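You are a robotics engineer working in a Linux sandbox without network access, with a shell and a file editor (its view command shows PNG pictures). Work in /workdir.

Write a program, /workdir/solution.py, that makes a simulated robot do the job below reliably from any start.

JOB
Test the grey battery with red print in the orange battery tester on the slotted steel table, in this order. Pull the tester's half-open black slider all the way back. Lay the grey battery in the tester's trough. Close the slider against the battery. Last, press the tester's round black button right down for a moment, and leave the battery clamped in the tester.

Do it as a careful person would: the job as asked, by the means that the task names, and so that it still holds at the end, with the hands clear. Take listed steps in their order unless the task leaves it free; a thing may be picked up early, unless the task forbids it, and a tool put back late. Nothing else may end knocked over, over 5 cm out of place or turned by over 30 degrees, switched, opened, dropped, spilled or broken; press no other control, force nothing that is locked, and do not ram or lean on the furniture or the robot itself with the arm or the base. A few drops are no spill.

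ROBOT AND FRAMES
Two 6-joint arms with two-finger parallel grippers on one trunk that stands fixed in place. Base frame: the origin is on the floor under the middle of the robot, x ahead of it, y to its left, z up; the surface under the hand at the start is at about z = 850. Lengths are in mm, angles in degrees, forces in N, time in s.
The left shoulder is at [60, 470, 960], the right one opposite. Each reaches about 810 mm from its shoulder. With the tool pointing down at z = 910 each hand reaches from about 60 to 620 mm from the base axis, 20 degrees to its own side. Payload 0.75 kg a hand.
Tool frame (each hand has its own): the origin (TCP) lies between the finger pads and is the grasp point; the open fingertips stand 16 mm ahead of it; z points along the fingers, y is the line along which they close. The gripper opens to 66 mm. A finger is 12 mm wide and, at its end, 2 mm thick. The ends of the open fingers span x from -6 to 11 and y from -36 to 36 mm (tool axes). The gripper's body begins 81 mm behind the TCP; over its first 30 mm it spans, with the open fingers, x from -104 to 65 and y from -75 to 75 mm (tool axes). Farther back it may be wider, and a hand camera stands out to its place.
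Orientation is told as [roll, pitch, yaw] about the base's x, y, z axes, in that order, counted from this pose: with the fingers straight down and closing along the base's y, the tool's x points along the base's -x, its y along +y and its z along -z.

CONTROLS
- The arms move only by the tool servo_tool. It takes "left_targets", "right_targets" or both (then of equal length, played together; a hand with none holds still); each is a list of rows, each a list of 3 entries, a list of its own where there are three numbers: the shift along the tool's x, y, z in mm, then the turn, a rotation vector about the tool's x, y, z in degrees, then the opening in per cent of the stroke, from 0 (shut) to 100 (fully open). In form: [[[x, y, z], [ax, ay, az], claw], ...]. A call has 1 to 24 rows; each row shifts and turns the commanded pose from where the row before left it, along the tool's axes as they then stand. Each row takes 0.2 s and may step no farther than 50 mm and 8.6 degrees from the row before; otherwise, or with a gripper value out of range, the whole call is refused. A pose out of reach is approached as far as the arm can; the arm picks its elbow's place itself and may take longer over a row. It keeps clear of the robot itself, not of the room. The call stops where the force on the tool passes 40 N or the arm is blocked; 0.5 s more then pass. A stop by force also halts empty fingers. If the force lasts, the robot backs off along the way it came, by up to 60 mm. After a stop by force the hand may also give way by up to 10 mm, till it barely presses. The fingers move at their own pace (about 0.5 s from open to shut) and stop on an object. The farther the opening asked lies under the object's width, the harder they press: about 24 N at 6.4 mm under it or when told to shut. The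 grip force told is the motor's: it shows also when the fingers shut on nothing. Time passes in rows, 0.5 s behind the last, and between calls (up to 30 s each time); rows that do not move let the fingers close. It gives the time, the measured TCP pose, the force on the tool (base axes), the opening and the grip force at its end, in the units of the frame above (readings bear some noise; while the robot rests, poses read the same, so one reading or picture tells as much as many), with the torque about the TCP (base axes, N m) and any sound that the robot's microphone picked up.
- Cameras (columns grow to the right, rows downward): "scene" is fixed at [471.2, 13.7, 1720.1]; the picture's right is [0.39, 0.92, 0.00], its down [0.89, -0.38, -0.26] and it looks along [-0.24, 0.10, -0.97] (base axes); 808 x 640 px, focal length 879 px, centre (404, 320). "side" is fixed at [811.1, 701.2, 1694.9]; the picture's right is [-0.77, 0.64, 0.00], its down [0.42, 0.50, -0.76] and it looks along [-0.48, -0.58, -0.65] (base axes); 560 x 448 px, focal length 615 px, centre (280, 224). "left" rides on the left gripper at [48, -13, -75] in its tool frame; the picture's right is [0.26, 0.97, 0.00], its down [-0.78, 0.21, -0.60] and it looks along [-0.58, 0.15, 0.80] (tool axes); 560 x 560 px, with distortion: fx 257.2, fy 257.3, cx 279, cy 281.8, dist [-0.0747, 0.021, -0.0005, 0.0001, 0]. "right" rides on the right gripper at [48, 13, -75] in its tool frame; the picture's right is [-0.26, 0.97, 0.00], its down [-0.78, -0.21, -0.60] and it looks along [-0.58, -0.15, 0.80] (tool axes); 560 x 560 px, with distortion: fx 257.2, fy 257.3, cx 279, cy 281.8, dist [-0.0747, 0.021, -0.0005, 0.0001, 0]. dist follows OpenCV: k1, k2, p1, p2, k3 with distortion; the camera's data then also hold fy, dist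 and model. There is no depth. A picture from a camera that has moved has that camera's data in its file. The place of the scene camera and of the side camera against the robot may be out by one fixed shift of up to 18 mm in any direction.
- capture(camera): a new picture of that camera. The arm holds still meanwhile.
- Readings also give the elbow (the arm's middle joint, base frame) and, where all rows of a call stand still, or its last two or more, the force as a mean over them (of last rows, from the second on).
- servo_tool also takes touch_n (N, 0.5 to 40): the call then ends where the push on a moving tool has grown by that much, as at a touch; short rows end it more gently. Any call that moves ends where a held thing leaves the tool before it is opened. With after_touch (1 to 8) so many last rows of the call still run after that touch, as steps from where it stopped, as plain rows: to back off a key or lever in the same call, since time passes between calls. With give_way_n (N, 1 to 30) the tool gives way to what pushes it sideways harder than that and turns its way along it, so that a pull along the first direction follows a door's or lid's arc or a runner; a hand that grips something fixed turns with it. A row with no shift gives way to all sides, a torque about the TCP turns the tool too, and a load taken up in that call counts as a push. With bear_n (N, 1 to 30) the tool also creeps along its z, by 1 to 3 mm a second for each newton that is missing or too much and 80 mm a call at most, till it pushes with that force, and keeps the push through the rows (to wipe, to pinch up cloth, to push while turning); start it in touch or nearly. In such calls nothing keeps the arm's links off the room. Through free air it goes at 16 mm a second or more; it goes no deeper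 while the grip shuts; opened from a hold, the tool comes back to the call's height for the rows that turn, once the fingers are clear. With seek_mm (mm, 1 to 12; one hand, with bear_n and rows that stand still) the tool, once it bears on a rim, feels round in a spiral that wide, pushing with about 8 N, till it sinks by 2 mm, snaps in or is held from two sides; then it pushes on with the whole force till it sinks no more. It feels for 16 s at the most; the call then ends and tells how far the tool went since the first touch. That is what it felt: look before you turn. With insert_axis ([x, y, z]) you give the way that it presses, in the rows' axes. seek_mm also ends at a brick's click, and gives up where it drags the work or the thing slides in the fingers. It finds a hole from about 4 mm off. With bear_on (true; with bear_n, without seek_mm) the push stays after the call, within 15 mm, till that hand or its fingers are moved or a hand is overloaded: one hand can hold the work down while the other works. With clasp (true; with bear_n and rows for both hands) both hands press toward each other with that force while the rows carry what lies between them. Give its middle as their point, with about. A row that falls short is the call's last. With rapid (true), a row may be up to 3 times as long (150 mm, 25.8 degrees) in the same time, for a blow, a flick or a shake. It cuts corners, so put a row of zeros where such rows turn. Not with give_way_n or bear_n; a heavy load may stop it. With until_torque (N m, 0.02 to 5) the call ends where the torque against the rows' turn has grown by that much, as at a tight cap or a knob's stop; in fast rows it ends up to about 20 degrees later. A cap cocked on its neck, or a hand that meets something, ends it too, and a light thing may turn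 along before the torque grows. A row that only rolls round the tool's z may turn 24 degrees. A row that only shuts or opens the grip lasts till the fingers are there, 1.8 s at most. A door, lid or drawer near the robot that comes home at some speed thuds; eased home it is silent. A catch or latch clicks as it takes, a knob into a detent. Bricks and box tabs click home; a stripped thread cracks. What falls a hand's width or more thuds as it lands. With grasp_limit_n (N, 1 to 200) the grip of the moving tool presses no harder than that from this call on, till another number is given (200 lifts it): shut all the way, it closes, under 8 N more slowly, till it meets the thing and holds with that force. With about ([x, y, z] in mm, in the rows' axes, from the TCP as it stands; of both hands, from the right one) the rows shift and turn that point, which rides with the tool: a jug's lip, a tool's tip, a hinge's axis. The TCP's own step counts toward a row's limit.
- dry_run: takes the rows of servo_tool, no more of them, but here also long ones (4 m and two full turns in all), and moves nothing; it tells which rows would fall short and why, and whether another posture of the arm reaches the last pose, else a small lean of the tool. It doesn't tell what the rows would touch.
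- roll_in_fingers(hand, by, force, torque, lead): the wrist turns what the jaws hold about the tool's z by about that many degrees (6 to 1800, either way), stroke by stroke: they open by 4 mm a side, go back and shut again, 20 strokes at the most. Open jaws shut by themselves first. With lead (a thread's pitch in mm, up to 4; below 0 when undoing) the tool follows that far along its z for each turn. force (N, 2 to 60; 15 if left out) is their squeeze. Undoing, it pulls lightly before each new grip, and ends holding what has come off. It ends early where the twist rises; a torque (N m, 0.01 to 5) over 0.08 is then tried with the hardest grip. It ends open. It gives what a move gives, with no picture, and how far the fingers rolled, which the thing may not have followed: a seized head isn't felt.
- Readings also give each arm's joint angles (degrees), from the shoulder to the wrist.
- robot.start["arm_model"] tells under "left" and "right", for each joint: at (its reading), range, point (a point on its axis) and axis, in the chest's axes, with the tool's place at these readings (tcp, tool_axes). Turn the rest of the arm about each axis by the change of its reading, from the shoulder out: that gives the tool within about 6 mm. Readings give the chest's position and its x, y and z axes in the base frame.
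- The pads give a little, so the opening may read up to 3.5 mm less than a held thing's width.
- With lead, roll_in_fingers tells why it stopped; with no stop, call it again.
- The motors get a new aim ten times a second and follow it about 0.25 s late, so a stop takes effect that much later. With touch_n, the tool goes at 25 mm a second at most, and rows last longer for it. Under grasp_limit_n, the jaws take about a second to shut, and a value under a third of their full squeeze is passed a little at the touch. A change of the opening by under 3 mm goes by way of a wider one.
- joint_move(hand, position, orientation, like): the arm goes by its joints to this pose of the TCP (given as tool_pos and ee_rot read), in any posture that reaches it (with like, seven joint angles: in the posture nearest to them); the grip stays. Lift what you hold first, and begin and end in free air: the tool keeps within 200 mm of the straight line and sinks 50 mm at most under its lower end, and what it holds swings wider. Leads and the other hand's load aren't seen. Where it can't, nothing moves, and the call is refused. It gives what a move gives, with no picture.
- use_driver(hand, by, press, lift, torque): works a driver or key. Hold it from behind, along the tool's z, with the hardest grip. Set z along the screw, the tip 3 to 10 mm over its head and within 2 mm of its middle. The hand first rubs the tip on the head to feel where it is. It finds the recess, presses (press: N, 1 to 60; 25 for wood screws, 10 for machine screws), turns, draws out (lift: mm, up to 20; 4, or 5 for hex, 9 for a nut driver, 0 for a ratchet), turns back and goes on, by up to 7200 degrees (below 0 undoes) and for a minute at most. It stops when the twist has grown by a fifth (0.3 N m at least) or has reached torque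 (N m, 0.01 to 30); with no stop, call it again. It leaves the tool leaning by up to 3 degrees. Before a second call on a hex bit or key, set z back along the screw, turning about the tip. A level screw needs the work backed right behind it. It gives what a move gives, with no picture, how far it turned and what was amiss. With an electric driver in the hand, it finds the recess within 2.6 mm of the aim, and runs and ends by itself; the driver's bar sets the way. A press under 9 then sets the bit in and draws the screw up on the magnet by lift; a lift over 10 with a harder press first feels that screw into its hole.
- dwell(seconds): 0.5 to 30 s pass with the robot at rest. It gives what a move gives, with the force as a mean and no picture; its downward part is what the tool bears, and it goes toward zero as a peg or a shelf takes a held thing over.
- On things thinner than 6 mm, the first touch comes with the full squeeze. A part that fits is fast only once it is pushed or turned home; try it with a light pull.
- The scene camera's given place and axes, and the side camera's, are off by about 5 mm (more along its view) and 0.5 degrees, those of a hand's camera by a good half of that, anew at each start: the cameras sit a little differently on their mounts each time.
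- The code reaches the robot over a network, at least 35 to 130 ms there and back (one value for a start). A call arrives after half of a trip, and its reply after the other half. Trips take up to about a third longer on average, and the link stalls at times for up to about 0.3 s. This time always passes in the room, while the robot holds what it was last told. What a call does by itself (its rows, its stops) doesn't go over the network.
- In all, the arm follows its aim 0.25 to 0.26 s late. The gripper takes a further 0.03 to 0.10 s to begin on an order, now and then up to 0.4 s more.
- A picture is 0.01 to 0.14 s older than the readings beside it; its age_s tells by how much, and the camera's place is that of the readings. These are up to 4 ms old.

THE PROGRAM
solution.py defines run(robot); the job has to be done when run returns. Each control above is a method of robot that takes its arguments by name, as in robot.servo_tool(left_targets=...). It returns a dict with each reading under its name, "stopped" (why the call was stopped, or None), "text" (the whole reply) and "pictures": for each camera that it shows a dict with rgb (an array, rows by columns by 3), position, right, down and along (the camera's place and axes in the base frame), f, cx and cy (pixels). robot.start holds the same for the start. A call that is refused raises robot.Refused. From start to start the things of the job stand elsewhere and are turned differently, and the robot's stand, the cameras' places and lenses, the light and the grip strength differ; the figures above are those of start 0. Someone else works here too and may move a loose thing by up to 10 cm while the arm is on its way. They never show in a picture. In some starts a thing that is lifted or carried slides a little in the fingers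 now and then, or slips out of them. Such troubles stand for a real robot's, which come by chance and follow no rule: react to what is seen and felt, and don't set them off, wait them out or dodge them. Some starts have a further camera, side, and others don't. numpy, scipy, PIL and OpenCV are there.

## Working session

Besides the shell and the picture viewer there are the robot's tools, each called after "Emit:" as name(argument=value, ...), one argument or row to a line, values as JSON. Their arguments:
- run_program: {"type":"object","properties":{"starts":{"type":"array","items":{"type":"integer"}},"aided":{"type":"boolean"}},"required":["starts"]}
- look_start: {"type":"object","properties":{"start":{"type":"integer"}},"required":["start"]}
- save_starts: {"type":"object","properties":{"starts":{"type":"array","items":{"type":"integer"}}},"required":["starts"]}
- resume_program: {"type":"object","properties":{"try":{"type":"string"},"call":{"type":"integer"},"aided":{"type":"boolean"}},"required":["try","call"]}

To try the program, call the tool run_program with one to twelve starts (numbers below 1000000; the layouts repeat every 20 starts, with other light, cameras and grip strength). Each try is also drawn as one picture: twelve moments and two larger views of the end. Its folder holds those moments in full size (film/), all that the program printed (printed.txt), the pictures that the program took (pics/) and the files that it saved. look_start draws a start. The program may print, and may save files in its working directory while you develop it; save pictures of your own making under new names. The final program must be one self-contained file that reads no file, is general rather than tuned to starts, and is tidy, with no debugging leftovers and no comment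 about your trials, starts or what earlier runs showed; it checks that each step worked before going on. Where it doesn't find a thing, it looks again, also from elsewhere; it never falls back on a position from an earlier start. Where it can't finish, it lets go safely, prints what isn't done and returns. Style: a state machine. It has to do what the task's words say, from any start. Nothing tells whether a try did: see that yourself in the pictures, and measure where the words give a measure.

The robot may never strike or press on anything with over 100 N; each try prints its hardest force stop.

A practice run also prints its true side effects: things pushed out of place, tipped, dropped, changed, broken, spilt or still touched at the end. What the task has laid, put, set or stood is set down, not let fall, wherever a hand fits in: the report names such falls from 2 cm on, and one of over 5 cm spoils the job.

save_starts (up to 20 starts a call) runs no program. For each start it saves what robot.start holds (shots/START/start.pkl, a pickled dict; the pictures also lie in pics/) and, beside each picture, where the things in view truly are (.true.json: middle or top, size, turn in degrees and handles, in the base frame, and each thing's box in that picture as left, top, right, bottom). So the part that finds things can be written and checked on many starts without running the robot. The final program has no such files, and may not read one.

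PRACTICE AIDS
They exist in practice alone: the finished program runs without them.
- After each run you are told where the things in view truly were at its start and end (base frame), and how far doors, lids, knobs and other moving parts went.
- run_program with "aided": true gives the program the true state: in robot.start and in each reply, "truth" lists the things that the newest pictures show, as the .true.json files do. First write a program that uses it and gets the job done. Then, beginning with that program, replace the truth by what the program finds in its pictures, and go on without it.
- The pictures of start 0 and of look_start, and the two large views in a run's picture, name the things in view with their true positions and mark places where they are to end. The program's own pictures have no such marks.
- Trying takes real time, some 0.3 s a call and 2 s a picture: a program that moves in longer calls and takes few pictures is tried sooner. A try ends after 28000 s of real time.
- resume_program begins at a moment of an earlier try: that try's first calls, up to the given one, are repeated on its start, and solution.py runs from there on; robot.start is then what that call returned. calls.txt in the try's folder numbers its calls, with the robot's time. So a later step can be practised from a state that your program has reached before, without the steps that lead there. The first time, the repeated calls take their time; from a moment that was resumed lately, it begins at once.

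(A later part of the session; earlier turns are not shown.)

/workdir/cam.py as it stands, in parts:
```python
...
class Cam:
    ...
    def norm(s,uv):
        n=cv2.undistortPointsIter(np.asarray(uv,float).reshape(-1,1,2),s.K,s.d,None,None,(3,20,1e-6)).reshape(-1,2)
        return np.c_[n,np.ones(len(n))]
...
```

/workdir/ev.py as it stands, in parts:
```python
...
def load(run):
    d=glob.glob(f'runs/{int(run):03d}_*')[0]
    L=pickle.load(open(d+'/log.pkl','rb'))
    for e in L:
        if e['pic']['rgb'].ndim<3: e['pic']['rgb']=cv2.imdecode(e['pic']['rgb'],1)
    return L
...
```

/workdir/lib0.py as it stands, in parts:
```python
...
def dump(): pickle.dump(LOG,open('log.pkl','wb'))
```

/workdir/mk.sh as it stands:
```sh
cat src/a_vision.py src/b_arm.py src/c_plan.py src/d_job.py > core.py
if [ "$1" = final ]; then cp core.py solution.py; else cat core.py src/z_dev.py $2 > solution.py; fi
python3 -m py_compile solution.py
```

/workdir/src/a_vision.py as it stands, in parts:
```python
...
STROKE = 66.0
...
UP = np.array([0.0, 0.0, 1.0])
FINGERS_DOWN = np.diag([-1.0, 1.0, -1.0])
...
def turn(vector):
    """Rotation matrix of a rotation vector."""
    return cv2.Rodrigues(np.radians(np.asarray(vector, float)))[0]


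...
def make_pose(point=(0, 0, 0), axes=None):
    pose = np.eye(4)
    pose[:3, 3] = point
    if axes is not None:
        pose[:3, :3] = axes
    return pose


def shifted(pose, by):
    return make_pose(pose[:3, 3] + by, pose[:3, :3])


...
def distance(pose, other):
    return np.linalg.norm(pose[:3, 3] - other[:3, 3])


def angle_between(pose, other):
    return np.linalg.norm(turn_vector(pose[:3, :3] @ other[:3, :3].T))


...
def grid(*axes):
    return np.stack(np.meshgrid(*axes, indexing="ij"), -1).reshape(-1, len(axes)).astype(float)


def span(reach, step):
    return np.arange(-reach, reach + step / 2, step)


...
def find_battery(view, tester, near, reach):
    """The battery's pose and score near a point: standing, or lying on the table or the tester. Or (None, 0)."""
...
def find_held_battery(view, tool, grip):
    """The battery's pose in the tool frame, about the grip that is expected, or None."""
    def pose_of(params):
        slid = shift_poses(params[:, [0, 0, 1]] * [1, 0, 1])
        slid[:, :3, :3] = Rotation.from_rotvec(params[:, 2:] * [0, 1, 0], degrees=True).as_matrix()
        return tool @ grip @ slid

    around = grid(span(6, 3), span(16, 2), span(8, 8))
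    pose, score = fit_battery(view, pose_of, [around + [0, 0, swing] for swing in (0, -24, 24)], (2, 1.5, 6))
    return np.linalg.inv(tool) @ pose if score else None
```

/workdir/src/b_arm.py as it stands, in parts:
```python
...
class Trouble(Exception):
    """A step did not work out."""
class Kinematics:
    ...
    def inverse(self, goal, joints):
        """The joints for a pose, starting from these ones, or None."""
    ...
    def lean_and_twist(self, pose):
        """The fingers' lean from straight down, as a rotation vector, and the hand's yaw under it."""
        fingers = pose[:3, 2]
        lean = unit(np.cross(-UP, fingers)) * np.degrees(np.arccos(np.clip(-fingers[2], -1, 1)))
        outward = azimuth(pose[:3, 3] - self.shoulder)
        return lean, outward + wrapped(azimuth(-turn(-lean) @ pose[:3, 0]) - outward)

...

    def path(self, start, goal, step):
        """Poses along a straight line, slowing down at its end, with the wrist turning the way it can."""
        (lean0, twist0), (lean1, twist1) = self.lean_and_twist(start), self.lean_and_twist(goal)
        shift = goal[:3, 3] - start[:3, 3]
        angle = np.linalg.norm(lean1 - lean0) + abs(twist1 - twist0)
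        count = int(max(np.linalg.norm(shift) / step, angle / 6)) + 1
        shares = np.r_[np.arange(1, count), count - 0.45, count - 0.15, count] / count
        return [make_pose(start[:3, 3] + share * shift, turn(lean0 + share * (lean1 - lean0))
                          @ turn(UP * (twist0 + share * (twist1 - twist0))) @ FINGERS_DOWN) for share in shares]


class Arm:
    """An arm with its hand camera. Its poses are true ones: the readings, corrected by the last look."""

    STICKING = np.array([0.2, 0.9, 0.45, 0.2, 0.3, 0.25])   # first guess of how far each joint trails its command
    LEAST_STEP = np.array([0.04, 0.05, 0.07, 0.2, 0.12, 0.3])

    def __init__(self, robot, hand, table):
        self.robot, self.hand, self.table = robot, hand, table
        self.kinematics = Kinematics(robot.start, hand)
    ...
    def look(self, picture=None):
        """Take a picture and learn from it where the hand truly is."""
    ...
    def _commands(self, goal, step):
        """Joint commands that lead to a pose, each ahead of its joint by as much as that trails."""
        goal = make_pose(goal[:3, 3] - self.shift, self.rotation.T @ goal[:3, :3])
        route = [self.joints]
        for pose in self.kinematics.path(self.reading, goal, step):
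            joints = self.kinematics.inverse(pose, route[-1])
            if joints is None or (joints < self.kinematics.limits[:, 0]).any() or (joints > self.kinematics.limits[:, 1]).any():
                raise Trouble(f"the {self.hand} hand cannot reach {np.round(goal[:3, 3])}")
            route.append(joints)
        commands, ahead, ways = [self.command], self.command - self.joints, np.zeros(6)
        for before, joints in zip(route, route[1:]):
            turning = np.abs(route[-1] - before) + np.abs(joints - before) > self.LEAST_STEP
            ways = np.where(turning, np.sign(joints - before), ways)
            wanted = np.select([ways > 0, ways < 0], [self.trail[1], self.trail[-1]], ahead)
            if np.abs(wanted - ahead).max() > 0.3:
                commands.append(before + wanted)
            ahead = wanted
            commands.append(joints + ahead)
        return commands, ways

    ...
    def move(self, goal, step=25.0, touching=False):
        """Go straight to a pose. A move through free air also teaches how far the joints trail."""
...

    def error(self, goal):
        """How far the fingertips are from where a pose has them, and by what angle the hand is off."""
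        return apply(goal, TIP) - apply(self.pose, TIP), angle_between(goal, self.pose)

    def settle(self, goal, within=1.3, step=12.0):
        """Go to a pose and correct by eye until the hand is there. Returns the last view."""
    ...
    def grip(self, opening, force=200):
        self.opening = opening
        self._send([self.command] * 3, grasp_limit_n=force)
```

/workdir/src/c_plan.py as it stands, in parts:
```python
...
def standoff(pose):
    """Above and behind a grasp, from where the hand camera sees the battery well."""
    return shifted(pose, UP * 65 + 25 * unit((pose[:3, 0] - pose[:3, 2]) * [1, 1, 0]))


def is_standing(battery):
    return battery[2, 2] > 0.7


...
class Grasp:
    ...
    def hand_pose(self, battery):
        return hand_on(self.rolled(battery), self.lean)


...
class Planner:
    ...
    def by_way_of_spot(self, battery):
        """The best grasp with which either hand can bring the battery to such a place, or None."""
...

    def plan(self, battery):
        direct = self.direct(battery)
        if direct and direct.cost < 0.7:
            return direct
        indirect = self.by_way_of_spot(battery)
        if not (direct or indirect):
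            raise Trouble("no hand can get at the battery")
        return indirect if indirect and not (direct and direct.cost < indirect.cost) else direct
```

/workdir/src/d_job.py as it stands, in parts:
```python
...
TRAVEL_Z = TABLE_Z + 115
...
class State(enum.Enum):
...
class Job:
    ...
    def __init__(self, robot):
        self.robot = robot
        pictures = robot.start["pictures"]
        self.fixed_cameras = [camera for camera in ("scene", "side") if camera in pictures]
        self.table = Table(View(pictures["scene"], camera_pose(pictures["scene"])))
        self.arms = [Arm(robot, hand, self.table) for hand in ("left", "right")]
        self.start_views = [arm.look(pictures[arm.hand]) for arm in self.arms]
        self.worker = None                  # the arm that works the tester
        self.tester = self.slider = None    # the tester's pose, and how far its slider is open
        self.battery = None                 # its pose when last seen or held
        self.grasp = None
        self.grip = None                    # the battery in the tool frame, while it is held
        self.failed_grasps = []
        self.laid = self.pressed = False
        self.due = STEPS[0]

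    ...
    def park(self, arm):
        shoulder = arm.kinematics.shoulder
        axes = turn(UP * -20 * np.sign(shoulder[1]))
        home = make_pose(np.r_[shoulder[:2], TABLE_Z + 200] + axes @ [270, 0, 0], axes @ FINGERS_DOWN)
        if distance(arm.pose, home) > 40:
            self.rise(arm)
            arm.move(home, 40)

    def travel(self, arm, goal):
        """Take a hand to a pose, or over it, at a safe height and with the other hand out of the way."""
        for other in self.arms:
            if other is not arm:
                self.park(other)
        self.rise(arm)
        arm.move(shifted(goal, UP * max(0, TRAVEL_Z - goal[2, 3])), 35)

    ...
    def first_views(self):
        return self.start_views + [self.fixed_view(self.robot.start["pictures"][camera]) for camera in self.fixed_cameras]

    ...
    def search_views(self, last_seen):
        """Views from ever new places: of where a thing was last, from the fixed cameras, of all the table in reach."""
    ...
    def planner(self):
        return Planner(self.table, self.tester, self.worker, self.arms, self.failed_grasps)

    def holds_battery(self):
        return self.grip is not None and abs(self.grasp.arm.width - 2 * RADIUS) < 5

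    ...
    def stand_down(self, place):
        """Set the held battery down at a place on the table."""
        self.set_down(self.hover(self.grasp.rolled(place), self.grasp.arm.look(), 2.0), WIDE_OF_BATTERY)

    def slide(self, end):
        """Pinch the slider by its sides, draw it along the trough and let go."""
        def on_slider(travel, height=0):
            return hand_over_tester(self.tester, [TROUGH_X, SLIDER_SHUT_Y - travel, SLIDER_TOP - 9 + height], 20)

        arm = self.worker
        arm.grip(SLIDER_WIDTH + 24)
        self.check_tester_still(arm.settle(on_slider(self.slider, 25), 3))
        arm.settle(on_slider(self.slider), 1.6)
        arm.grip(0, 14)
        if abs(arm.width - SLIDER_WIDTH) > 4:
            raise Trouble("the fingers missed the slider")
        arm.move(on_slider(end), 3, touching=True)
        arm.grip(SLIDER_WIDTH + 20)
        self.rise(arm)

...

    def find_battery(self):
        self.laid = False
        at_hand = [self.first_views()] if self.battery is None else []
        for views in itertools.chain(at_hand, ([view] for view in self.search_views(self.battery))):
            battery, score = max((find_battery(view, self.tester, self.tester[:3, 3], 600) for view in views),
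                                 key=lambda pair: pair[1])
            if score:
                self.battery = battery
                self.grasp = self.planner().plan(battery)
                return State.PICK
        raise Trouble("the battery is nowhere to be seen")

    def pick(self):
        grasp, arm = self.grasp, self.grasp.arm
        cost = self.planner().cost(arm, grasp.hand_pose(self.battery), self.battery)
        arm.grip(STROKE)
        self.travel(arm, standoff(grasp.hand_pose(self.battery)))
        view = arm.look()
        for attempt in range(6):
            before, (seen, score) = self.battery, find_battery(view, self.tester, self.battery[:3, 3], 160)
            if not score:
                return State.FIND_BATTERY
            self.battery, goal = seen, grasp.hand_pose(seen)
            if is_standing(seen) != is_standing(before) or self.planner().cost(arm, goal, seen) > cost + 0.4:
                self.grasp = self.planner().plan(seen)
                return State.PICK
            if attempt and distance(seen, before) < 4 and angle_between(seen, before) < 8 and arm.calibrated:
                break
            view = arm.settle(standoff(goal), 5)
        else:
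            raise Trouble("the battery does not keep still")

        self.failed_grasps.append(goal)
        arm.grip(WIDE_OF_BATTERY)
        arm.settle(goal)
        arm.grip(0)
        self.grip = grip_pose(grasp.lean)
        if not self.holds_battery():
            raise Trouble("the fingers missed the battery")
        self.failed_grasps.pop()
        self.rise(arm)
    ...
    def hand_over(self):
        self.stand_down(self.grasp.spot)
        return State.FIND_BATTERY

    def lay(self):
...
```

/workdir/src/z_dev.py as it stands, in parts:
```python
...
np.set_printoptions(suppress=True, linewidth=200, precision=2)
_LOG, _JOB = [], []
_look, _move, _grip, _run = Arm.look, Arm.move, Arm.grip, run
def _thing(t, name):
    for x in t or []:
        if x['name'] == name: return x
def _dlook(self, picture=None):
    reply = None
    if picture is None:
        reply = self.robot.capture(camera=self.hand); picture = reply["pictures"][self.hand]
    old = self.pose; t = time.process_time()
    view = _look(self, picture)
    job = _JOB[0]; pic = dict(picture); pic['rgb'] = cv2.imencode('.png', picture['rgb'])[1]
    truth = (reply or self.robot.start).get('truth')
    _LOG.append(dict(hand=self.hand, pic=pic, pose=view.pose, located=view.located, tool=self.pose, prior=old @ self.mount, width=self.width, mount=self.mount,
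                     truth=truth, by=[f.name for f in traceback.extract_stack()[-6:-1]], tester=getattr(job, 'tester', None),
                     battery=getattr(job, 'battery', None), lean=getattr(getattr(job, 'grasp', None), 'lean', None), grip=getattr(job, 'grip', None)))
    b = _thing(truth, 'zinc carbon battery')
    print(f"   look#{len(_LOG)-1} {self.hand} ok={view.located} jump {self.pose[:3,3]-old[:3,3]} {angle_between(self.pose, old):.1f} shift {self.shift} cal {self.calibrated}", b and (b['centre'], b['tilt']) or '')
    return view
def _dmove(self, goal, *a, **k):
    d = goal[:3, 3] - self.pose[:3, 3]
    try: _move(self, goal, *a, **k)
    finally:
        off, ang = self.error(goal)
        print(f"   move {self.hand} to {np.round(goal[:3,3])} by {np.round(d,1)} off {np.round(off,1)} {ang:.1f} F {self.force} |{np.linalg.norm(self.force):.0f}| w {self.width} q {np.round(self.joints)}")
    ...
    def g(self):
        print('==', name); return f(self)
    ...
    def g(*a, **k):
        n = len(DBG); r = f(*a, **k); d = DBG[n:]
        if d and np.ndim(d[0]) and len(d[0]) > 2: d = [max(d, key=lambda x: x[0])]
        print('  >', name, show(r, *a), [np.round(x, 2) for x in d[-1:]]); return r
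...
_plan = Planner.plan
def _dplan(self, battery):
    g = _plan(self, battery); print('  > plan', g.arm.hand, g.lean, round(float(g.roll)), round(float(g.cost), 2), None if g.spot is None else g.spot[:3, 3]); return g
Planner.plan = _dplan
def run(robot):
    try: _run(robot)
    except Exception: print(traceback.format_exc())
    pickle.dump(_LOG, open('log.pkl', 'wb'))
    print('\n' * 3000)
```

View /workdir/v/o.png

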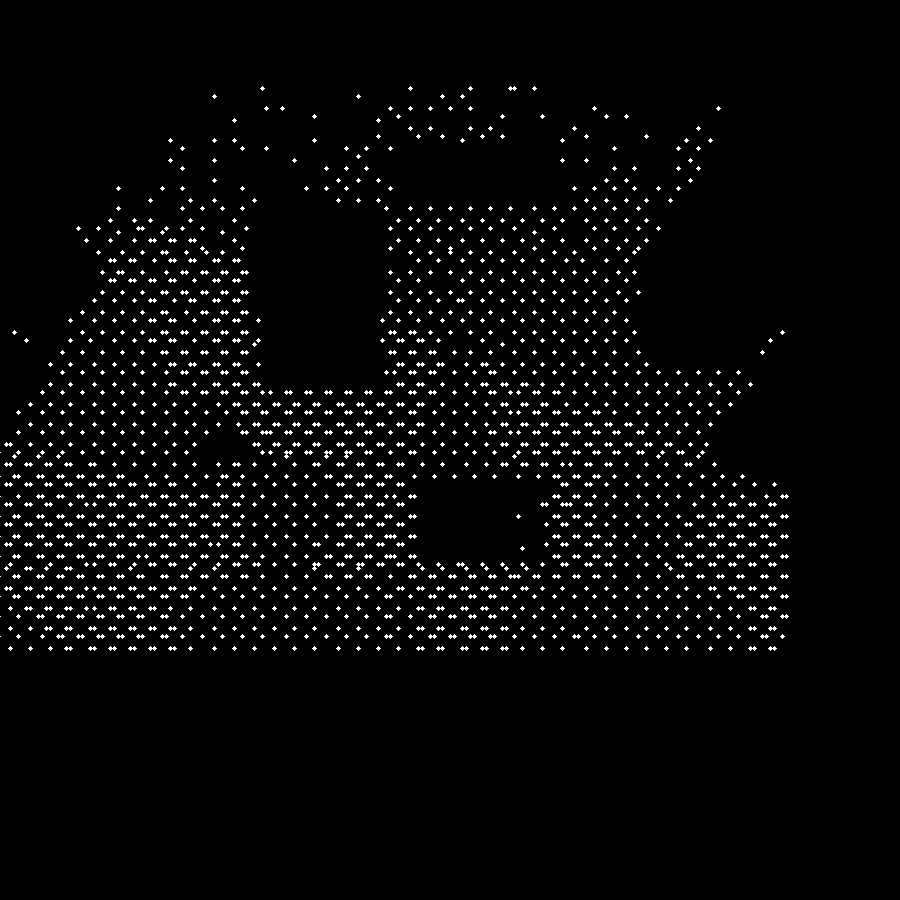

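```bash
cd /workdir && python3 - <<'E'
s=open('src/b_arm.py').read()
a=s.index("    def path(self, start, goal, step):"); b=s.index("class Arm:")
s=s[:a]+'''    def line(self, start, goal, step, turn_step, easing=()):
        """Poses along a straight line, with the wrist turning the way it can. Easing splits the last step."""
        (lean0, twist0), (lean1, twist1) = self.lean_and_twist(start), self.lean_and_twist(goal)
        shift = goal[:3, 3] - start[:3, 3]
        angle = np.linalg.norm(lean1 - lean0) + abs(twist1 - twist0)
        count = int(max(np.linalg.norm(shift) / step, angle / turn_step)) + 1
        shares = np.r_[np.arange(1, count), count - np.array(easing), count] / count
        return [make_pose(start[:3, 3] + share * shift, turn(lean0 + share * (lean1 - lean0))
                          @ turn(UP * (twist0 + share * (twist1 - twist0))) @ FINGERS_DOWN) for share in shares]


'''+s[b:]
s=s.replace("self.kinematics.path(self.reading, goal, step)","self.kinematics.line(self.reading, goal, step, 6, (0.45, 0.15))")
s=s.replace('''    def error(self, goal):''','''    def cruise(self, goal):
        """Go a long way in legs. A look between them keeps count of the slots, which all look alike."""
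        for pose in self.kinematics.line(self.pose, goal, 140, 50)[:-1]:
            self.move(pose, 35)
            self.look()
        self.move(goal, 35)

    def error(self, goal):''')
open('src/b_arm.py','w').write(s)

s=open('src/c_plan.py').read()
a=s.index("    def plan(self, battery):")
s=s[:a]+'''    def plan(self, battery, good_enough):
        """A direct grasp if its cost is good enough, else the cheaper way. None if there is no way."""
        direct = self.direct(battery)
        if direct and direct.cost < good_enough:
            return direct
        return min(filter(None, (direct, self.by_way_of_spot(battery))), key=lambda grasp: grasp.cost, default=None)
'''
open('src/c_plan.py','w').write(s)

s=open('src/d_job.py').read()
s=s.replace("arm.move(home, 40)","arm.cruise(home)").replace("arm.move(shifted(goal, UP * max(0, TRAVEL_Z - goal[2, 3])), 35)","arm.cruise(shifted(goal, UP * max(0, TRAVEL_Z - goal[2, 3])))")
s=s.replace("""        self.failed_grasps = []
        self.laid = self.pressed = False""","""        self.failed_grasps, self.false_sightings = [], []
        self.handed_over = self.laid = self.pressed = False""")
s=s.replace("""        arm.move(on_slider(end), 3, touching=True)
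""","""        for travel in (self.slider, end):       # bearing down a little keeps the light tester from sliding along
            arm.move(on_slider(travel, -5), 3, touching=True)
""")
s=s.replace("""    def holds_battery(self):""","""    def plan_for(self, battery):
        \"\"\"Take this as the battery's pose if there is a way to grasp it there.\"\"\"
        grasp = self.planner().plan(battery, 1.7 if self.handed_over else 0.7)
        if grasp:
            self.battery, self.grasp = battery, grasp
        return grasp is not None

    def holds_battery(self):""")
a=s.index("    def find_battery(self):"); b=s.index("        self.failed_grasps.append(goal)")
s=s[:a]+'''    def find_battery(self):
        self.laid = False
        at_hand = self.first_views() if self.battery is None else []
        for view in itertools.chain(at_hand, self.search_views(self.battery)):
            battery, score = find_battery(view, self.tester, self.tester[:3, 3], 600)
            if score and (score > 1 or all(distance(battery, old) > 40 for old in self.false_sightings)):
                if self.plan_for(battery):
                    return State.PICK
        raise Trouble("it is nowhere in sight and within reach")

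    def pick(self):
        grasp, arm = self.grasp, self.grasp.arm
        cost = self.planner().cost(arm, grasp.hand_pose(self.battery), self.battery)
        arm.grip(STROKE)
        self.travel(arm, standoff(grasp.hand_pose(self.battery)))
        view = arm.look()
        for attempt in range(6):
            before, (seen, score) = self.battery, find_battery(view, self.tester, self.battery[:3, 3], 160)
            if not score:
                self.false_sightings.append(before)
                return State.FIND_BATTERY
            self.battery, goal = seen, grasp.hand_pose(seen)
            if is_standing(seen) != is_standing(before) or self.planner().cost(arm, goal, seen) > cost + 0.4:
                return State.PICK if self.plan_for(seen) else State.FIND_BATTERY
            if attempt and distance(seen, before) < 4 and angle_between(seen, before) < 8 and arm.calibrated:
                break
            view = arm.settle(standoff(goal), 5)
        else:
            raise Trouble("the battery does not keep still")

'''+s[b:]
s=s.replace("""        self.stand_down(self.grasp.spot)
""","""        self.stand_down(self.grasp.spot)
        self.handed_over = True
""")
open('src/d_job.py','w').write(s)

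s=open('src/a_vision.py').read()
s=s.replace("around = grid(span(6, 3), span(16, 2), span(8, 8))","around = grid(span(6, 3), span(28, 2), span(8, 8))")
open('src/a_vision.py','w').write(s)

s=open('src/z_dev.py').read()
s=s.replace("def _dplan(self, battery):\n    g = _plan(self, battery); print('  > plan', g.arm.hand, g.lean, round(float(g.roll)), round(float(g.cost), 2), None if g.spot is None else g.spot[:3, 3]); return g",
"def _dplan(self, battery, *a):\n    g = _plan(self, battery, *a); print('  > plan', g and (g.arm.hand, g.lean, round(float(g.roll)), round(float(g.cost), 2), None if g.spot is None else g.spot[:3, 3])); return g")
s=s.replace("""    try: _move(self, goal, *a, **k)
    finally:
""","""    rec = dict(hand=self.hand, q0=self.joints, c0=self.command, touching=k.get('touching', False), trail={w: t.copy() for w, t in self.trail.items()}, n=len(_LOG),
               target=self.kinematics.inverse(make_pose(goal[:3, 3] - self.shift, self.rotation.T @ goal[:3, :3]), self.joints))
    try: _move(self, goal, *a, **k)
    finally:
        rec.update(q1=self.joints, c1=self.command, force=self.force); _MOVES.append(rec)
""")
s=s.replace("_LOG, _JOB = [], []","_LOG, _JOB, _MOVES = [], [], []").replace("    pickle.dump(_LOG, open('log.pkl', 'wb'))","    pickle.dump(_LOG, open('log.pkl', 'wb')); pickle.dump(_MOVES, open('moves.pkl', 'wb'))")
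s=s.replace("b and (b['centre'], b['tilt']) or '')","b and (b['centre'], b['tilt']) or '', (_thing(truth, 'tester contact slider') or {}).get('now', ''))")
open('src/z_dev.py','w').write(s)
E
sh mk.sh
cat > show.sh <<'E'
for d in runs/$1*; do echo "######## $d"; grep -v '^$' $d/printed.txt | grep -v 'look#\|  move\|  grip' | sed 's/array//g; s/  */ /g' | cut -c1-170; done
E
```

```text
(no output)
```

Emit:
run_program(
  starts=[0,3,6,7],
  aided=true,
)

```text
start 0: the program ran to its end; ended at 180 s after 137 calls; force stops 0; side effects: none; picture: runs/007_start0/film.png
truly, at the start (base frame, mm): tester contact slider middle [392.0, -55.0, 890.0], slid to 13.0 (shut 0.0, open 30.0); zinc carbon battery middle [454.0, 218.0, 875.0], turned -7.0 degrees; battery tester trough top [392.0, -17.0, 872.0], turned -90.0 degrees; battery test button middle [354.0, -65.0, 876.0], slid to -0.0 (shut 0.0, open 3.0); battery tester middle [380.0, -30.0, 874.0], turned -90.0 degrees; alkaline battery middle [543.0, 101.0, 879.0], turned -115.0 degrees; alkaline battery middle [543.0, 158.0, 879.0], turned -140.0 degrees; light meter switch middle [556.0, -282.0, 923.0], turned to -18.0 degrees (shut -18.0, open 18.0); rechargeable battery middle [595.0, 99.0, 879.0], turned -65.0 degrees; rechargeable battery middle [595.0, 156.0, 879.0], turned -90.0 degrees; battery tray middle [595.0, 130.0, 858.0], turned -88.0 degrees; light meter middle [595.0, -250.0, 878.0], turned -90.0 degrees; alkaline battery middle [647.0, 154.0, 879.0], turned -40.0 degrees; torch bulb middle [715.0, 30.0, 869.0], turned -90.0 degrees; blackened torch bulb middle [715.0, -50.0, 869.0], turned -90.0 degrees; torch bulb middle [715.0, -10.0, 869.0], turned -90.0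 degrees
truly, at the end (base frame, mm): tester contact slider middle [393.0, -40.0, 890.0], slid to 0.0 (shut 0.0, open 30.0); zinc carbon battery middle [393.0, -8.0, 885.0], turned 180.0 degrees; battery tester trough top [394.0, -15.0, 872.0], turned -90.0 degrees; battery test button middle [355.0, -63.0, 876.0], slid to -0.0 (shut 0.0, open 3.0); light meter switch middle [556.0, -282.0, 923.0], turned to -18.0 degrees (shut -18.0, open 18.0); light meter middle [595.0, -250.0, 878.0], turned -90.0 degrees; alkaline battery middle [543.0, 158.0, 879.0], turned -140.0 degrees; limit switch roller lever middle [643.0, 515.0, 876.0], turned to -0.0 degrees (shut 0.0, open 9.0); rechargeable battery middle [595.0, 156.0, 879.0], turned -90.0 degrees; alkaline battery middle [543.0, 101.0, 879.0], turned -115.0 degrees; battery tester middle [381.0, -28.0, 874.0], turned -90.0 degrees; battery tray middle [595.0, 130.0, 858.0], turned -88.0 degrees; rechargeable battery middle [595.0, 99.0, 879.0], turned -65.0 degrees; torch head middle [673.0, 576.0, 901.0], turned -90.0 degrees; alkaline battery middle [647.0, 154.0, 879.0], turned -40.0 degrees
truly, parts that move: tester contact slider slides from 0 (shut) to 30 (open) mm: 13 at the start, -0 to 30 on the way, 0 at the end; battery test button slides from 0 (shut) to 3 (open) mm: -0 at the start, -0 to 3 on the way, -0 at the end; light meter switch turns from -18 (shut) to 18 (open) degrees: -18 at the start, -18 to -18 on the way, -18 at the end; limit switch roller lever turns from 0 (shut) to 9 (open) degrees: -0 at the start, -0 to -0 on the way, -0 at the end

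start 3: the program ran to its end; ended at 184 s after 137 calls; force stops 0; side effects: none; picture: runs/007_start3/film.png
truly, at the start (base frame, mm): tester contact slider middle [442.0, -55.0, 890.0], slid to 13.0 (shut 0.0, open 30.0); zinc carbon battery middle [322.0, 129.0, 875.0], turned 16.0 degrees; battery tester trough top [442.0, -17.0, 872.0], turned -90.0 degrees; battery test button middle [404.0, -65.0, 876.0], slid to -0.0 (shut 0.0, open 3.0); battery tester middle [430.0, -30.0, 874.0], turned -90.0 degrees; alkaline battery middle [593.0, 158.0, 879.0], turned -140.0 degrees; alkaline battery middle [593.0, 101.0, 879.0], turned -115.0 degrees; light meter switch middle [606.0, -282.0, 923.0], turned to -18.0 degrees (shut -18.0, open 18.0); rechargeable battery middle [645.0, 156.0, 879.0], turned -90.0 degrees; rechargeable battery middle [645.0, 99.0, 879.0], turned -65.0 degrees; battery tray middle [645.0, 130.0, 858.0], turned -88.0 degrees; light meter middle [645.0, -250.0, 878.0], turned -90.0 degrees; alkaline battery middle [697.0, 154.0, 879.0], turned -40.0 degrees
truly, at the end (base frame, mm): tester contact slider middle [444.0, -42.0, 890.0], slid to 0.0 (shut 0.0, open 30.0); zinc carbon battery middle [443.0, -10.0, 885.0], turned -179.0 degrees; battery tester trough top [444.0, -17.0, 872.0], turned -89.0 degrees; battery test button middle [407.0, -65.0, 876.0], slid to -0.0 (shut 0.0, open 3.0); light meter switch middle [606.0, -282.0, 923.0], turned to -18.0 degrees (shut -18.0, open 18.0); light meter middle [645.0, -250.0, 878.0], turned -90.0 degrees; alkaline battery middle [593.0, 158.0, 879.0], turned -140.0 degrees; battery tester middle [432.0, -30.0, 874.0], turned -89.0 degrees; alkaline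 battery middle [593.0, 101.0, 879.0], turned -115.0 degrees; rechargeable battery middle [645.0, 156.0, 879.0], turned -90.0 degrees; limit switch roller lever middle [693.0, 515.0, 876.0], turned to -0.0 degrees (shut 0.0, open 9.0)
truly, parts that move: tester contact slider slides from 0 (shut) to 30 (open) mm: 13 at the start, -0 to 30 on the way, 0 at the end; battery test button slides from 0 (shut) to 3 (open) mm: -0 at the start, -0 to 3 on the way, -0 at the end; light meter switch turns from -18 (shut) to 18 (open) degrees: -18 at the start, -18 to -18 on the way, -18 at the end; limit switch roller lever turns from 0 (shut) to 9 (open) degrees: -0 at the start, -0 to -0 on the way, -0 at the end

start 6: the program ran to its end; ended at 158 s after 109 calls; force stops 0; side effects: none; picture: runs/007_start6/film.png
truly, at the start (base frame, mm): tester contact slider middle [443.0, -155.0, 890.0], slid to 13.0 (shut 0.0, open 30.0); zinc carbon battery middle [356.0, 54.0, 875.0], turned -62.0 degrees; battery tester trough top [443.0, -117.0, 872.0], turned -90.0 degrees; battery test button middle [405.0, -165.0, 876.0], slid to -0.0 (shut 0.0, open 3.0); battery tester middle [430.0, -130.0, 874.0], turned -90.0 degrees; alkaline battery middle [593.0, 58.0, 879.0], turned -140.0 degrees; alkaline battery middle [593.0, 1.0, 879.0], turned -115.0 degrees; rechargeable battery middle [645.0, 56.0, 879.0], turned -90.0 degrees; rechargeable battery middle [645.0, -1.0, 879.0], turned -65.0 degrees; battery tray middle [645.0, 30.0, 858.0], turned -88.0 degrees; light meter switch middle [606.0, -382.0, 923.0], turned to -18.0 degrees (shut -18.0, open 18.0); alkaline battery middle [697.0, 54.0, 879.0], turned -40.0 degrees
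truly, at the end (base frame, mm): tester contact slider middle [444.0, -141.0, 890.0], slid to 0.0 (shut 0.0, open 30.0); zinc carbon battery middle [447.0, -109.0, 885.0], turned 180.0 degrees; battery tester trough top [444.0, -116.0, 872.0], turned -90.0 degrees; battery test button middle [406.0, -164.0, 876.0], slid to -0.0 (shut 0.0, open 3.0); light meter switch middle [606.0, -382.0, 923.0], turned to -18.0 degrees (shut -18.0, open 18.0); battery tester middle [432.0, -129.0, 874.0], turned -90.0 degrees; light meter middle [645.0, -350.0, 878.0], turned -90.0 degrees; limit switch roller lever middle [693.0, 416.0, 876.0], turned to -0.0 degrees (shut 0.0, open 9.0)
truly, parts that move: tester contact slider slides from 0 (shut) to 30 (open) mm: 13 at the start, -0 to 30 on the way, 0 at the end; battery test button slides from 0 (shut) to 3 (open) mm: -0 at the start, -0 to 3 on the way, -0 at the end; light meter switch turns from -18 (shut) to 18 (open) degrees: -18 at the start, -18 to -18 on the way, -18 at the end; limit switch roller lever turns from 0 (shut) to 9 (open) degrees: -0 at the start, -0 to -0 on the way, -0 at the end; green torch switch slides from 0 (shut) to 7 (open) mm: 0 at the start, 0 to 0 on the way, 0 at the end

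start 7: the program ran to its end; ended at 146 s after 116 calls; force stops 0; side effects: none; picture: runs/007_start7/film.png
truly, at the start (base frame, mm): tester contact slider middle [393.0, -105.0, 890.0], slid to 13.0 (shut 0.0, open 30.0); zinc carbon battery middle [346.0, 98.0, 875.0], turned 17.0 degrees; battery tester trough top [393.0, -67.0, 872.0], turned -90.0 degrees; battery test button middle [355.0, -115.0, 876.0], slid to -0.0 (shut 0.0, open 3.0); light meter switch middle [556.0, -332.0, 923.0], turned to -18.0 degrees (shut -18.0, open 18.0); battery tester middle [380.0, -80.0, 874.0], turned -90.0 degrees; light meter middle [595.0, -300.0, 878.0], turned -90.0 degrees; alkaline battery middle [543.0, 108.0, 879.0], turned -140.0 degrees; alkaline battery middle [543.0, 51.0, 879.0], turned -115.0 degrees; rechargeable battery middle [595.0, 106.0, 879.0], turned -90.0 degrees; rechargeable battery middle [595.0, 49.0, 879.0], turned -65.0 degrees; battery tray middle [595.0, 80.0, 858.0], turned -88.0 degrees; alkaline battery middle [647.0, 104.0, 879.0], turned -40.0 degrees; blackened torch bulb middle [715.0, -100.0, 869.0], turned -90.0 degrees; bulb rack middle [715.0, -80.0, 858.0], turned -90.0 degrees; torch bulb middle [715.0, -60.0, 869.0], turned -90.0 degrees
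truly, at the end (base frame, mm): tester contact slider middle [392.0, -92.0, 890.0], slid to 0.0 (shut 0.0, open 30.0); zinc carbon battery middle [392.0, -60.0, 885.0], turned 180.0 degrees; battery tester trough top [392.0, -67.0, 872.0], turned -90.0 degrees; battery test button middle [354.0, -115.0, 876.0], slid to -0.0 (shut 0.0, open 3.0); light meter switch middle [556.0, -332.0, 923.0], turned to -18.0 degrees (shut -18.0, open 18.0); light meter middle [595.0, -300.0, 878.0], turned -90.0 degrees; battery tester middle [379.0, -80.0, 874.0], turned -90.0 degrees; alkaline battery middle [543.0, 108.0, 879.0], turned -140.0 degrees; optical fibre middle [700.0, 398.0, 910.0]; rechargeable battery middle [595.0, 106.0, 879.0], turned -90.0 degrees; sprung fixture plate middle [674.0, 595.0, 907.0], slid to -0.0 (shut 0.0, open 4.0); alkaline battery middle [543.0, 51.0, 879.0], turned -115.0 degrees; optical fibre middle [658.0, 659.0, 956.0]
truly, parts that move: tester contact slider slides from 0 (shut) to 30 (open) mm: 13 at the start, -0 to 30 on the way, 0 at the end; battery test button slides from 0 (shut) to 3 (open) mm: -0 at the start, -0 to 3 on the way, -0 at the end; light meter switch turns from -18 (shut) to 18 (open) degrees: -18 at the start, -18 to -18 on the way, -18 at the end; sprung fixture plate slides from 0 (shut) to 4 (open) mm: -0 at the start, -0 to -0 on the way, -0 at the end; limit switch roller lever turns from 0 (shut) to 9 (open) degrees: -0 at the start, -0 to -0 on the way, -0 at the end
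```

```bash
cd /workdir && sh show.sh 007 | grep -v 'find_tester (' | cut -c1-130; cat > t5.py <<'E'
import pickle,glob,numpy as np,sys
np.set_printoptions(suppress=True, linewidth=220, precision=2)
M=pickle.load(open('runs/007_start3/moves.pkl','rb'))
for m in M:
    if m['hand']!='right' or m['touching']: continue
    if np.abs(m['target']-m['q0']).max()>4: continue
    print(m['n'],'want',m['target']-m['q0'],'got',m['q1']-m['q0'],'lag0',m['c0']-m['q0'],'lag1',m['c1']-m['q1'])
E
python3 t5.py | head -24
```

```text
######## runs/007_start0
== find_tester
 > find_tester None [([0.73, 0.17])]
== inspect
 > find_slider 12.736625000000002 []
== open_slider
== inspect
 > find_slider 29.65 []
== find_battery
 > find_tester None [([0.73, 0.17])]
 > find_battery (([452.72, 219.67, 875. ]), ([0., 0., 1.]), 0.91) [([0.91, 0.37, 0.07, 0.15, 0. , 0.91])]
 > plan ('left', 90, -33, 1.0, ([379.95, 146.9 , 875. ]))
== pick
 > find_battery (([453.06, 219.99, 875. ]), ([0., 0., 1.]), 1.06) [([1.06, 0.47, 0.1 , 0.11, 0. , 0.95])]
 > find_battery (([453.06, 220.01, 875. ]), ([0., 0., 1.]), 1.1) [([1.1 , 0.48, 0.07, 0.07, 0. , 0.95])]
== hand_over
 > find_held_battery (([ 0.42, 0. , -0.59]), -0.4) [([1.24, 0.61, 0.06, 0.05, 0. , 0.92])]
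 > find_held_battery (([ 0.3 , 0. , -0.51]), -0.2) [([1.21, 0.58, 0.06, 0.04, 0. , 0.91])]
 > find_held_battery (([ 0.43, 0. , -0.4 ]), -0.7) [([1.24, 0.63, 0.06, 0.06, 0. , 0.92])]
 > find_held_battery (([ 0.4 , 0. , -0.42]), -0.5) [([1.29, 0.66, 0.07, 0.06, 0. , 0.91])]
== find_battery
 > find_battery (([378.29, 146.83, 875. ]), ([0., 0., 1.]), 1.28) [([1.28, 0.73, 0.13, 0.14, 0. , 0.95])]
 > plan ('right', 35, 33, 0.73, None)
== pick
 > find_battery (([378.05, 146.45, 875. ]), ([0., 0., 1.]), 1.26) [([1.26, 0.66, 0.02, 0.04, 0. , 0.92])]
 > find_battery (([377.83, 146.56, 875. ]), ([0., 0., 1.]), 1.2) [([1.2 , 0.61, 0.02, 0.04, 0. , 0.92])]
== lay
 > find_held_battery (([4.33, 0. , 1.02]), 3.9) [([1.22, 0.6 , 0.03, 0.02, 0.01, 0.9 ])]
 > find_held_battery (([ 5. , -0. , 1.74]), -0.3) [([1.24, 0.74, 0.05, 0.16, 0.17, 0.91])]
 > find_held_battery (([3.78, 0. , 3.16]), -7.6) [([1.2 , 0.75, 0.06, 0.19, 0.29, 0.9 ])]
 > find_held_battery (([2.02, 0. , 2.62]), -5.5) [([1.2 , 0.79, 0.08, 0.21, 0.36, 0.91])]
== inspect
 > find_slider 29.65 []
 > find_laid_battery 10.428250000000002 [([1.25, 0.92, 0.13, 0.33, 0.31, 0.92])]
== close_slider
== inspect
 > find_slider -0.086625 []
 > find_laid_battery -0.09074999999999989 [([1.28, 0.92, 0.13, 0.18, 0.35, 0.89])]
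== press
== inspect
 > find_slider -0.086625 []
 > find_laid_battery 3.552713678800501e-15 [([1.29, 0.89, 0.14, 0.19, 0.32, 0.91])]
== recover
The battery is tested and stays clamped in the tester.
######## runs/007_start3
== find_tester
== inspect
 > find_slider 12.913374999999998 []
== open_slider
== inspect
 > find_slider 29.65 []
== find_battery
 > find_battery None [([0.7 , 0.18, 0.17, 0.13, 0.01, 0.97])]
 > find_battery None [([0.74, 0.29, 0.3 , 0.04, 0.05, 0.96])]
 > find_battery (([764.36, 26.55, 863. ]), ([-0.08, 1. , 0. ]), 0.81) [([0.81, 0.32, 0.19, 0.03, 0.14, 0.98])]
 > plan None
 > find_battery None [([0.78, 0.42, 0.25, 0.06, 0.1 , 0.81])]
 > find_battery None [([0.74, 0.17, 0.14, 0.16, 0.01, 0.98])]
 > find_battery None [([0.79, 0.49, 0.3 , 0.09, 0.17, 0.79])]
 > find_battery (([505.61, 50.46, 863. ]), ([-0.94, 0.33, 0. ]), 0.83) [([0.83, 0.26, 0.05, 0.02, 0.09, 0.94])]
 > plan None
 > find_battery (([323.42, 130.61, 875. ]), ([0., 0., 1.]), 1.22) [([1.22, 0.6 , 0.07, 0.08, 0. , 0.98])]
 > plan ('left', 90, -22, 1.15, ([380.5 , 169.53, 875. ]))
== pick
 > find_battery (([323.51, 130.61, 875. ]), ([0., 0., 1.]), 0.99) [([0.99, 0.4 , 0.08, 0.06, 0. , 0.97])]
 > find_battery (([403.93, 94.67, 875. ]), ([0., 0., 1.]), 1.26) [([1.26, 0.67, 0.07, 0.1 , 0. , 0.98])]
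 > find_battery (([413.67, 90.2 , 875. ]), ([0., 0., 1.]), 1.14) [([1.14, 0.55, 0.1 , 0.09, 0. , 0.98])]
 > plan ('right', 35, 28, 1.21, None)
== pick
 > find_battery (([413.2 , 90.02, 875. ]), ([0., 0., 1.]), 1.3) [([1.3 , 0.71, 0.02, 0.11, 0. , 0.95])]
 > find_battery (([413.04, 89.99, 875. ]), ([0., 0., 1.]), 1.27) [([1.27, 0.67, 0.02, 0.04, 0. , 0.94])]
== lay
 > find_held_battery (([ 4.37, 0. , -12.09]), 0.4) [([1.31, 0.73, 0.06, 0.02, 0.04, 0.92])]
 > find_held_battery (([ 2.51, -0. , -12.94]), 4.5) [([1.29, 0.83, 0.05, 0.3 , 0.06, 0.93])]
 > find_held_battery (([ 4.96, 0. , -12.34]), 0.7) [([1.25, 0.81, 0.07, 0.29, 0.09, 0.94])]
 > find_held_battery (([ 4.75, 0. , -12.06]), -0.0) [([1.34, 0.86, 0.07, 0.24, 0.1 , 0.96])]
== inspect
 > find_slider 29.65 []
 > find_laid_battery 8.749999999999996 [([1.15, 0.97, 0.22, 0.43, 0.47, 0.92])]
== close_slider
== inspect
 > find_slider -0.24412499999999998 []
 > find_laid_battery -0.33824999999999505 [([1.26, 0.95, 0.15, 0.16, 0.5 , 0.9 ])]
== press
== inspect
 > find_slider -0.24412499999999998 []
 > find_laid_battery -0.33824999999999505 [([1.24, 0.95, 0.17, 0.18, 0.54, 0.91])]
== recover
The battery is tested and stays clamped in the tester.
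######## runs/007_start6
== find_tester
== inspect
 > find_slider 12.755875 []
== open_slider
== inspect
 > find_slider 29.65 []
== find_battery
 > find_battery (([355.58, 54.16, 875. ]), ([0., 0., 1.]), 0.77) [([0.77, 0.26, 0.11, 0.14, 0.02, 0.92])]
 > plan ('right', 35, 101, 0.2, None)
== pick
 > find_battery (([345.68, 43.66, 875. ]), ([0., 0., 1.]), 1.25) [([1.25, 0.64, 0.02, 0.04, 0. , 0.97])]
 > plan ('right', 35, 111, 0.48, None)
== pick
 > find_battery (([345.63, 43.63, 875. ]), ([0., 0., 1.]), 1.24) [([1.24, 0.62, 0.02, 0.04, 0. , 0.95])]
 > find_battery (([412.72, 91.03, 875. ]), ([0., 0., 1.]), 1.2) [([1.2 , 0.64, 0.03, 0.11, 0. , 0.93])]
 > plan ('right', 35, 28, 0.51, None)
== pick
 > find_battery (([412.39, 91.62, 875. ]), ([0., 0., 1.]), 1.17) [([1.17, 0.57, 0.01, 0.06, 0. , 0.93])]
 > find_battery (([412.4 , 91.63, 875. ]), ([0., 0., 1.]), 1.13) [([1.13, 0.51, 0.02, 0. , 0. , 0.93])]
== lay
 > find_held_battery (([ 4.45, 0. , -0. ]), -0.0) [([1.21, 0.57, 0.01, 0.01, 0.02, 0.91])]
 > find_held_battery (([ 1.48, -0. , 0.3 ]), -3.6) [([1.16, 0.75, 0.06, 0.25, 0.3 , 0.89])]
 > find_held_battery (([ 3.2 , 0. , -0.55]), 1.8) [([1.11, 0.73, 0.04, 0.36, 0.27, 0.91])]
 > find_held_battery (([ 3.2 , 0. , -0.14]), -0.6) [([1.15, 0.72, 0.03, 0.25, 0.3 , 0.91])]
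== inspect
 > find_slider 29.755875 []
 > find_laid_battery 8.840749999999957 [([1.1 , 0.94, 0.17, 0.39, 0.58, 0.92])]
== close_slider
== inspect
 > find_slider -0.26337499999999997 []
 > find_laid_battery -0.2763750000000016 [([1.16, 0.89, 0.11, 0.2 , 0.63, 0.9 ])]
== press
== inspect
 > find_slider -0.15749999999999997 []
 > find_laid_battery -0.15262499999998624 [([1.15, 0.9 , 0.15, 0.21, 0.64, 0.92])]
== recover
The battery is tested and stays clamped in the tester.
######## runs/007_start7
== find_tester
== inspect
 > find_slider 12.65 []
== open_slider
== inspect
 > find_slider 29.755875 []
== find_battery
 > find_battery (([337.41, 88.48, 875. ]), ([0., 0., 1.]), 0.83) [([0.83, 0.31, 0.12, 0.2 , 0. , 0.97])]
 > plan ('right', 35, 24, 0.64, None)
== pick
 > find_battery (([336.78, 88.35, 875. ]), ([0., 0., 1.]), 1.3) [([1.3 , 0.67, 0.01, 0.02, 0. , 0.95])]
 > find_battery (([336.73, 88.45, 875. ]), ([0., 0., 1.]), 1.28) [([1.28, 0.64, 0.02, 0. , 0. , 0.95])]
== lay
 > find_held_battery (([ 4.28, 0. , -1.78]), 1.8) [([1.24, 0.57, 0.01, 0.01, 0.01, 0.93])]
 > find_held_battery (([ 2.84, 0. , -1.72]), 0.5) [([1.34, 0.82, 0.02, 0.12, 0.25, 0.94])]
 > find_held_battery (([ 0.45, 0. , -1.55]), -0.9) [([1.31, 0.79, 0.03, 0.14, 0.2 , 0.9 ])]
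 > find_held_battery (([ 4.03, 0. , -1.39]), -0.8) [([1.31, 0.83, 0.02, 0.19, 0.3 , 0.92])]
== inspect
 > find_slider 29.755875 []
 > find_laid_battery 8.338249999999988 [([1.28, 0.95, 0.23, 0.25, 0.41, 0.93])]
== close_slider
== inspect
 > find_slider -0.086625 []
 > find_laid_battery 0.0 [([1.35, 0.9 , 0.17, 0.17, 0.3 , 0.93])]
== press
== inspect
 > find_slider -0.086625 []
 > find_laid_battery -1.4210854715202004e-14 [([1.36, 0.93, 0.15, 0.17, 0.37, 0.93])]
== recover
The battery is tested and stays clamped in the tester.
7 want [-0.03  1.16  2.61  0.68 -3.69 -1.54] got [-0.06  1.38  2.5   0.37 -3.54 -1.11] lag0 [ 0.2   0.56 -0.56 -0.1  -0.24 -0.04] lag1 [-0.05  0.38  0.55  0.41 -0.4  -0.68]
8 want [ 0.06 -0.13 -0.03  0.25 -0.11 -0.35] got [ 0.15 -0.01  0.18  0.55 -0.19 -0.72] lag0 [-0.05  0.38  0.55  0.41 -0.4  -0.68] lag1 [ 0.11 -1.02  0.34  0.12 -0.22 -0.31]
9 want [-0.07 -0.16 -0.12 -0.28 -0.02  0.41] got [-0.01 -0.1   0.03 -0.02 -0.29  0.02] lag0 [ 0.11 -1.02  0.34  0.12 -0.22 -0.31] lag1 [-0.11 -1.08 -0.65 -0.36  0.05  0.35]
10 want [-0.04 -3.22  2.75 -0.25  0.71 -0.25] got [-0.2  -3.21  2.87 -0.3   0.67 -0.46] lag0 [ 0.01 -1.67 -0.52 -0.16  0.21  0.11] lag1 [ 0.05 -1.69  0.44 -0.12  0.3  -0.1 ]
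28 want [ 0.11  1.08  0.99 -2.91 -1.58  3.65] got [ 0.2   1.45  0.73 -3.57 -1.58  4.18] lag0 [ 0.19  0.57 -0.63 -0.26  0.03  0.26] lag1 [ 0.03  0.24  0.58  0.49 -0.59 -0.38]
30 want [-0.26  0.16  0.48 -1.39  0.04  1.54] got [-0.32  0.11  0.66 -1.56 -0.23  1.33] lag0 [-0.02  0.44 -0.21 -0.84 -0.43  1.07] lag1 [ 0.04  0.38  0.4  -0.11 -0.16  0.6 ]
31 want [-0.   -1.08 -1.45  2.41  1.51 -3.15] got [ 0.01 -0.24 -1.33  1.85  1.46 -2.59] lag0 [ 0.12 -2.11 -0.73  0.22  0.46 -0.22] lag1 [ 0.11 -2.11 -0.65  0.57  0.25 -0.56]
36 want [ 1.08  2.88  0.57 -3.36 -1.46  1.59] got [ 0.94  2.6   1.42 -3.21 -1.86  1.66] lag0 [ 0.03  0.06  1.14  0.46 -0.83 -0.39] lag1 [ 0.17  0.42  0.3  -0.27 -0.24  0.2 ]
37 want [ 0.18  0.24 -0.76 -0.19  0.29 -0.  ] got [ 0.15  0.24 -0.5  -0.35  0.22  0.33] lag0 [ 0.17  0.42  0.3  -0.27 -0.24  0.2 ] lag1 [ 0.2   0.42 -0.52 -0.01  0.18 -0.14]
39 want [-0.24 -0.12  0.58  0.5  -0.15 -0.38] got [-0.35 -0.01  0.18  0.39 -0.05 -0.44] lag0 [-0.33  0.26  0.96  0.72 -0.49 -0.75] lag1 [-0.22 -1.88  0.95  0.57 -0.44 -0.54]
40 want [ 0.1  -0.11  0.47  0.18 -0.15  0.  ] got [ 0.35 -0.09  0.92  0.22 -0.44 -0.04] lag0 [-0.22 -1.88  0.95  0.57 -0.44 -0.54] lag1 [-0.05 -1.89  0.51  0.53 -0.16 -0.5 ]
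41 want [-0.24 -0.04 -0.53 -0.24  0.35  0.21] got [-0.4   0.02 -1.13 -0.08  0.92  0.37] lag0 [-0.05 -1.89  0.51  0.53 -0.16 -0.5 ] lag1 [-0.06 -1.94  0.07 -0.17 -0.38  0.03]
42 want [ 0.14 -0.01  0.58 -0.01 -0.56 -0.23] got [-0.06 -0.04  0.6   0.07 -0.24 -0.67] lag0 [-0.06 -1.94  0.07 -0.17 -0.38  0.03] lag1 [ 0.15 -1.91  0.49 -0.26 -0.48 -0.1 ]
45 want [ 0.1   1.38  2.78  0.84 -3.66 -1.11] got [ 0.12  1.15  2.96  1.64 -3.96 -1.25] lag0 [ 0.31  0.31 -0.27 -0.1  -0.34  0.15] lag1 [ 0.29  0.51  0.31 -0.27 -0.12  0.29]
46 want [-0.02  0.26 -0.28 -0.75  0.41  0.18] got [ 0.05  0.49 -0.5  -0.52  0.4   0.3 ] lag0 [ 0.29  0.51  0.31 -0.27 -0.12  0.29] lag1 [ 0.22  0.29 -0.05 -0.51 -0.04  0.17]
50 want [-0.07  0.04  0.24  0.17 -0.04 -0.38] got [-0.01 -0.01  0.2   0.02 -0.18 -0.05] lag0 [-0.15  0.4   0.8   0.18 -0.28 -0.31] lag1 [-0.22  0.45  0.65  0.32 -0.13 -0.64]
```

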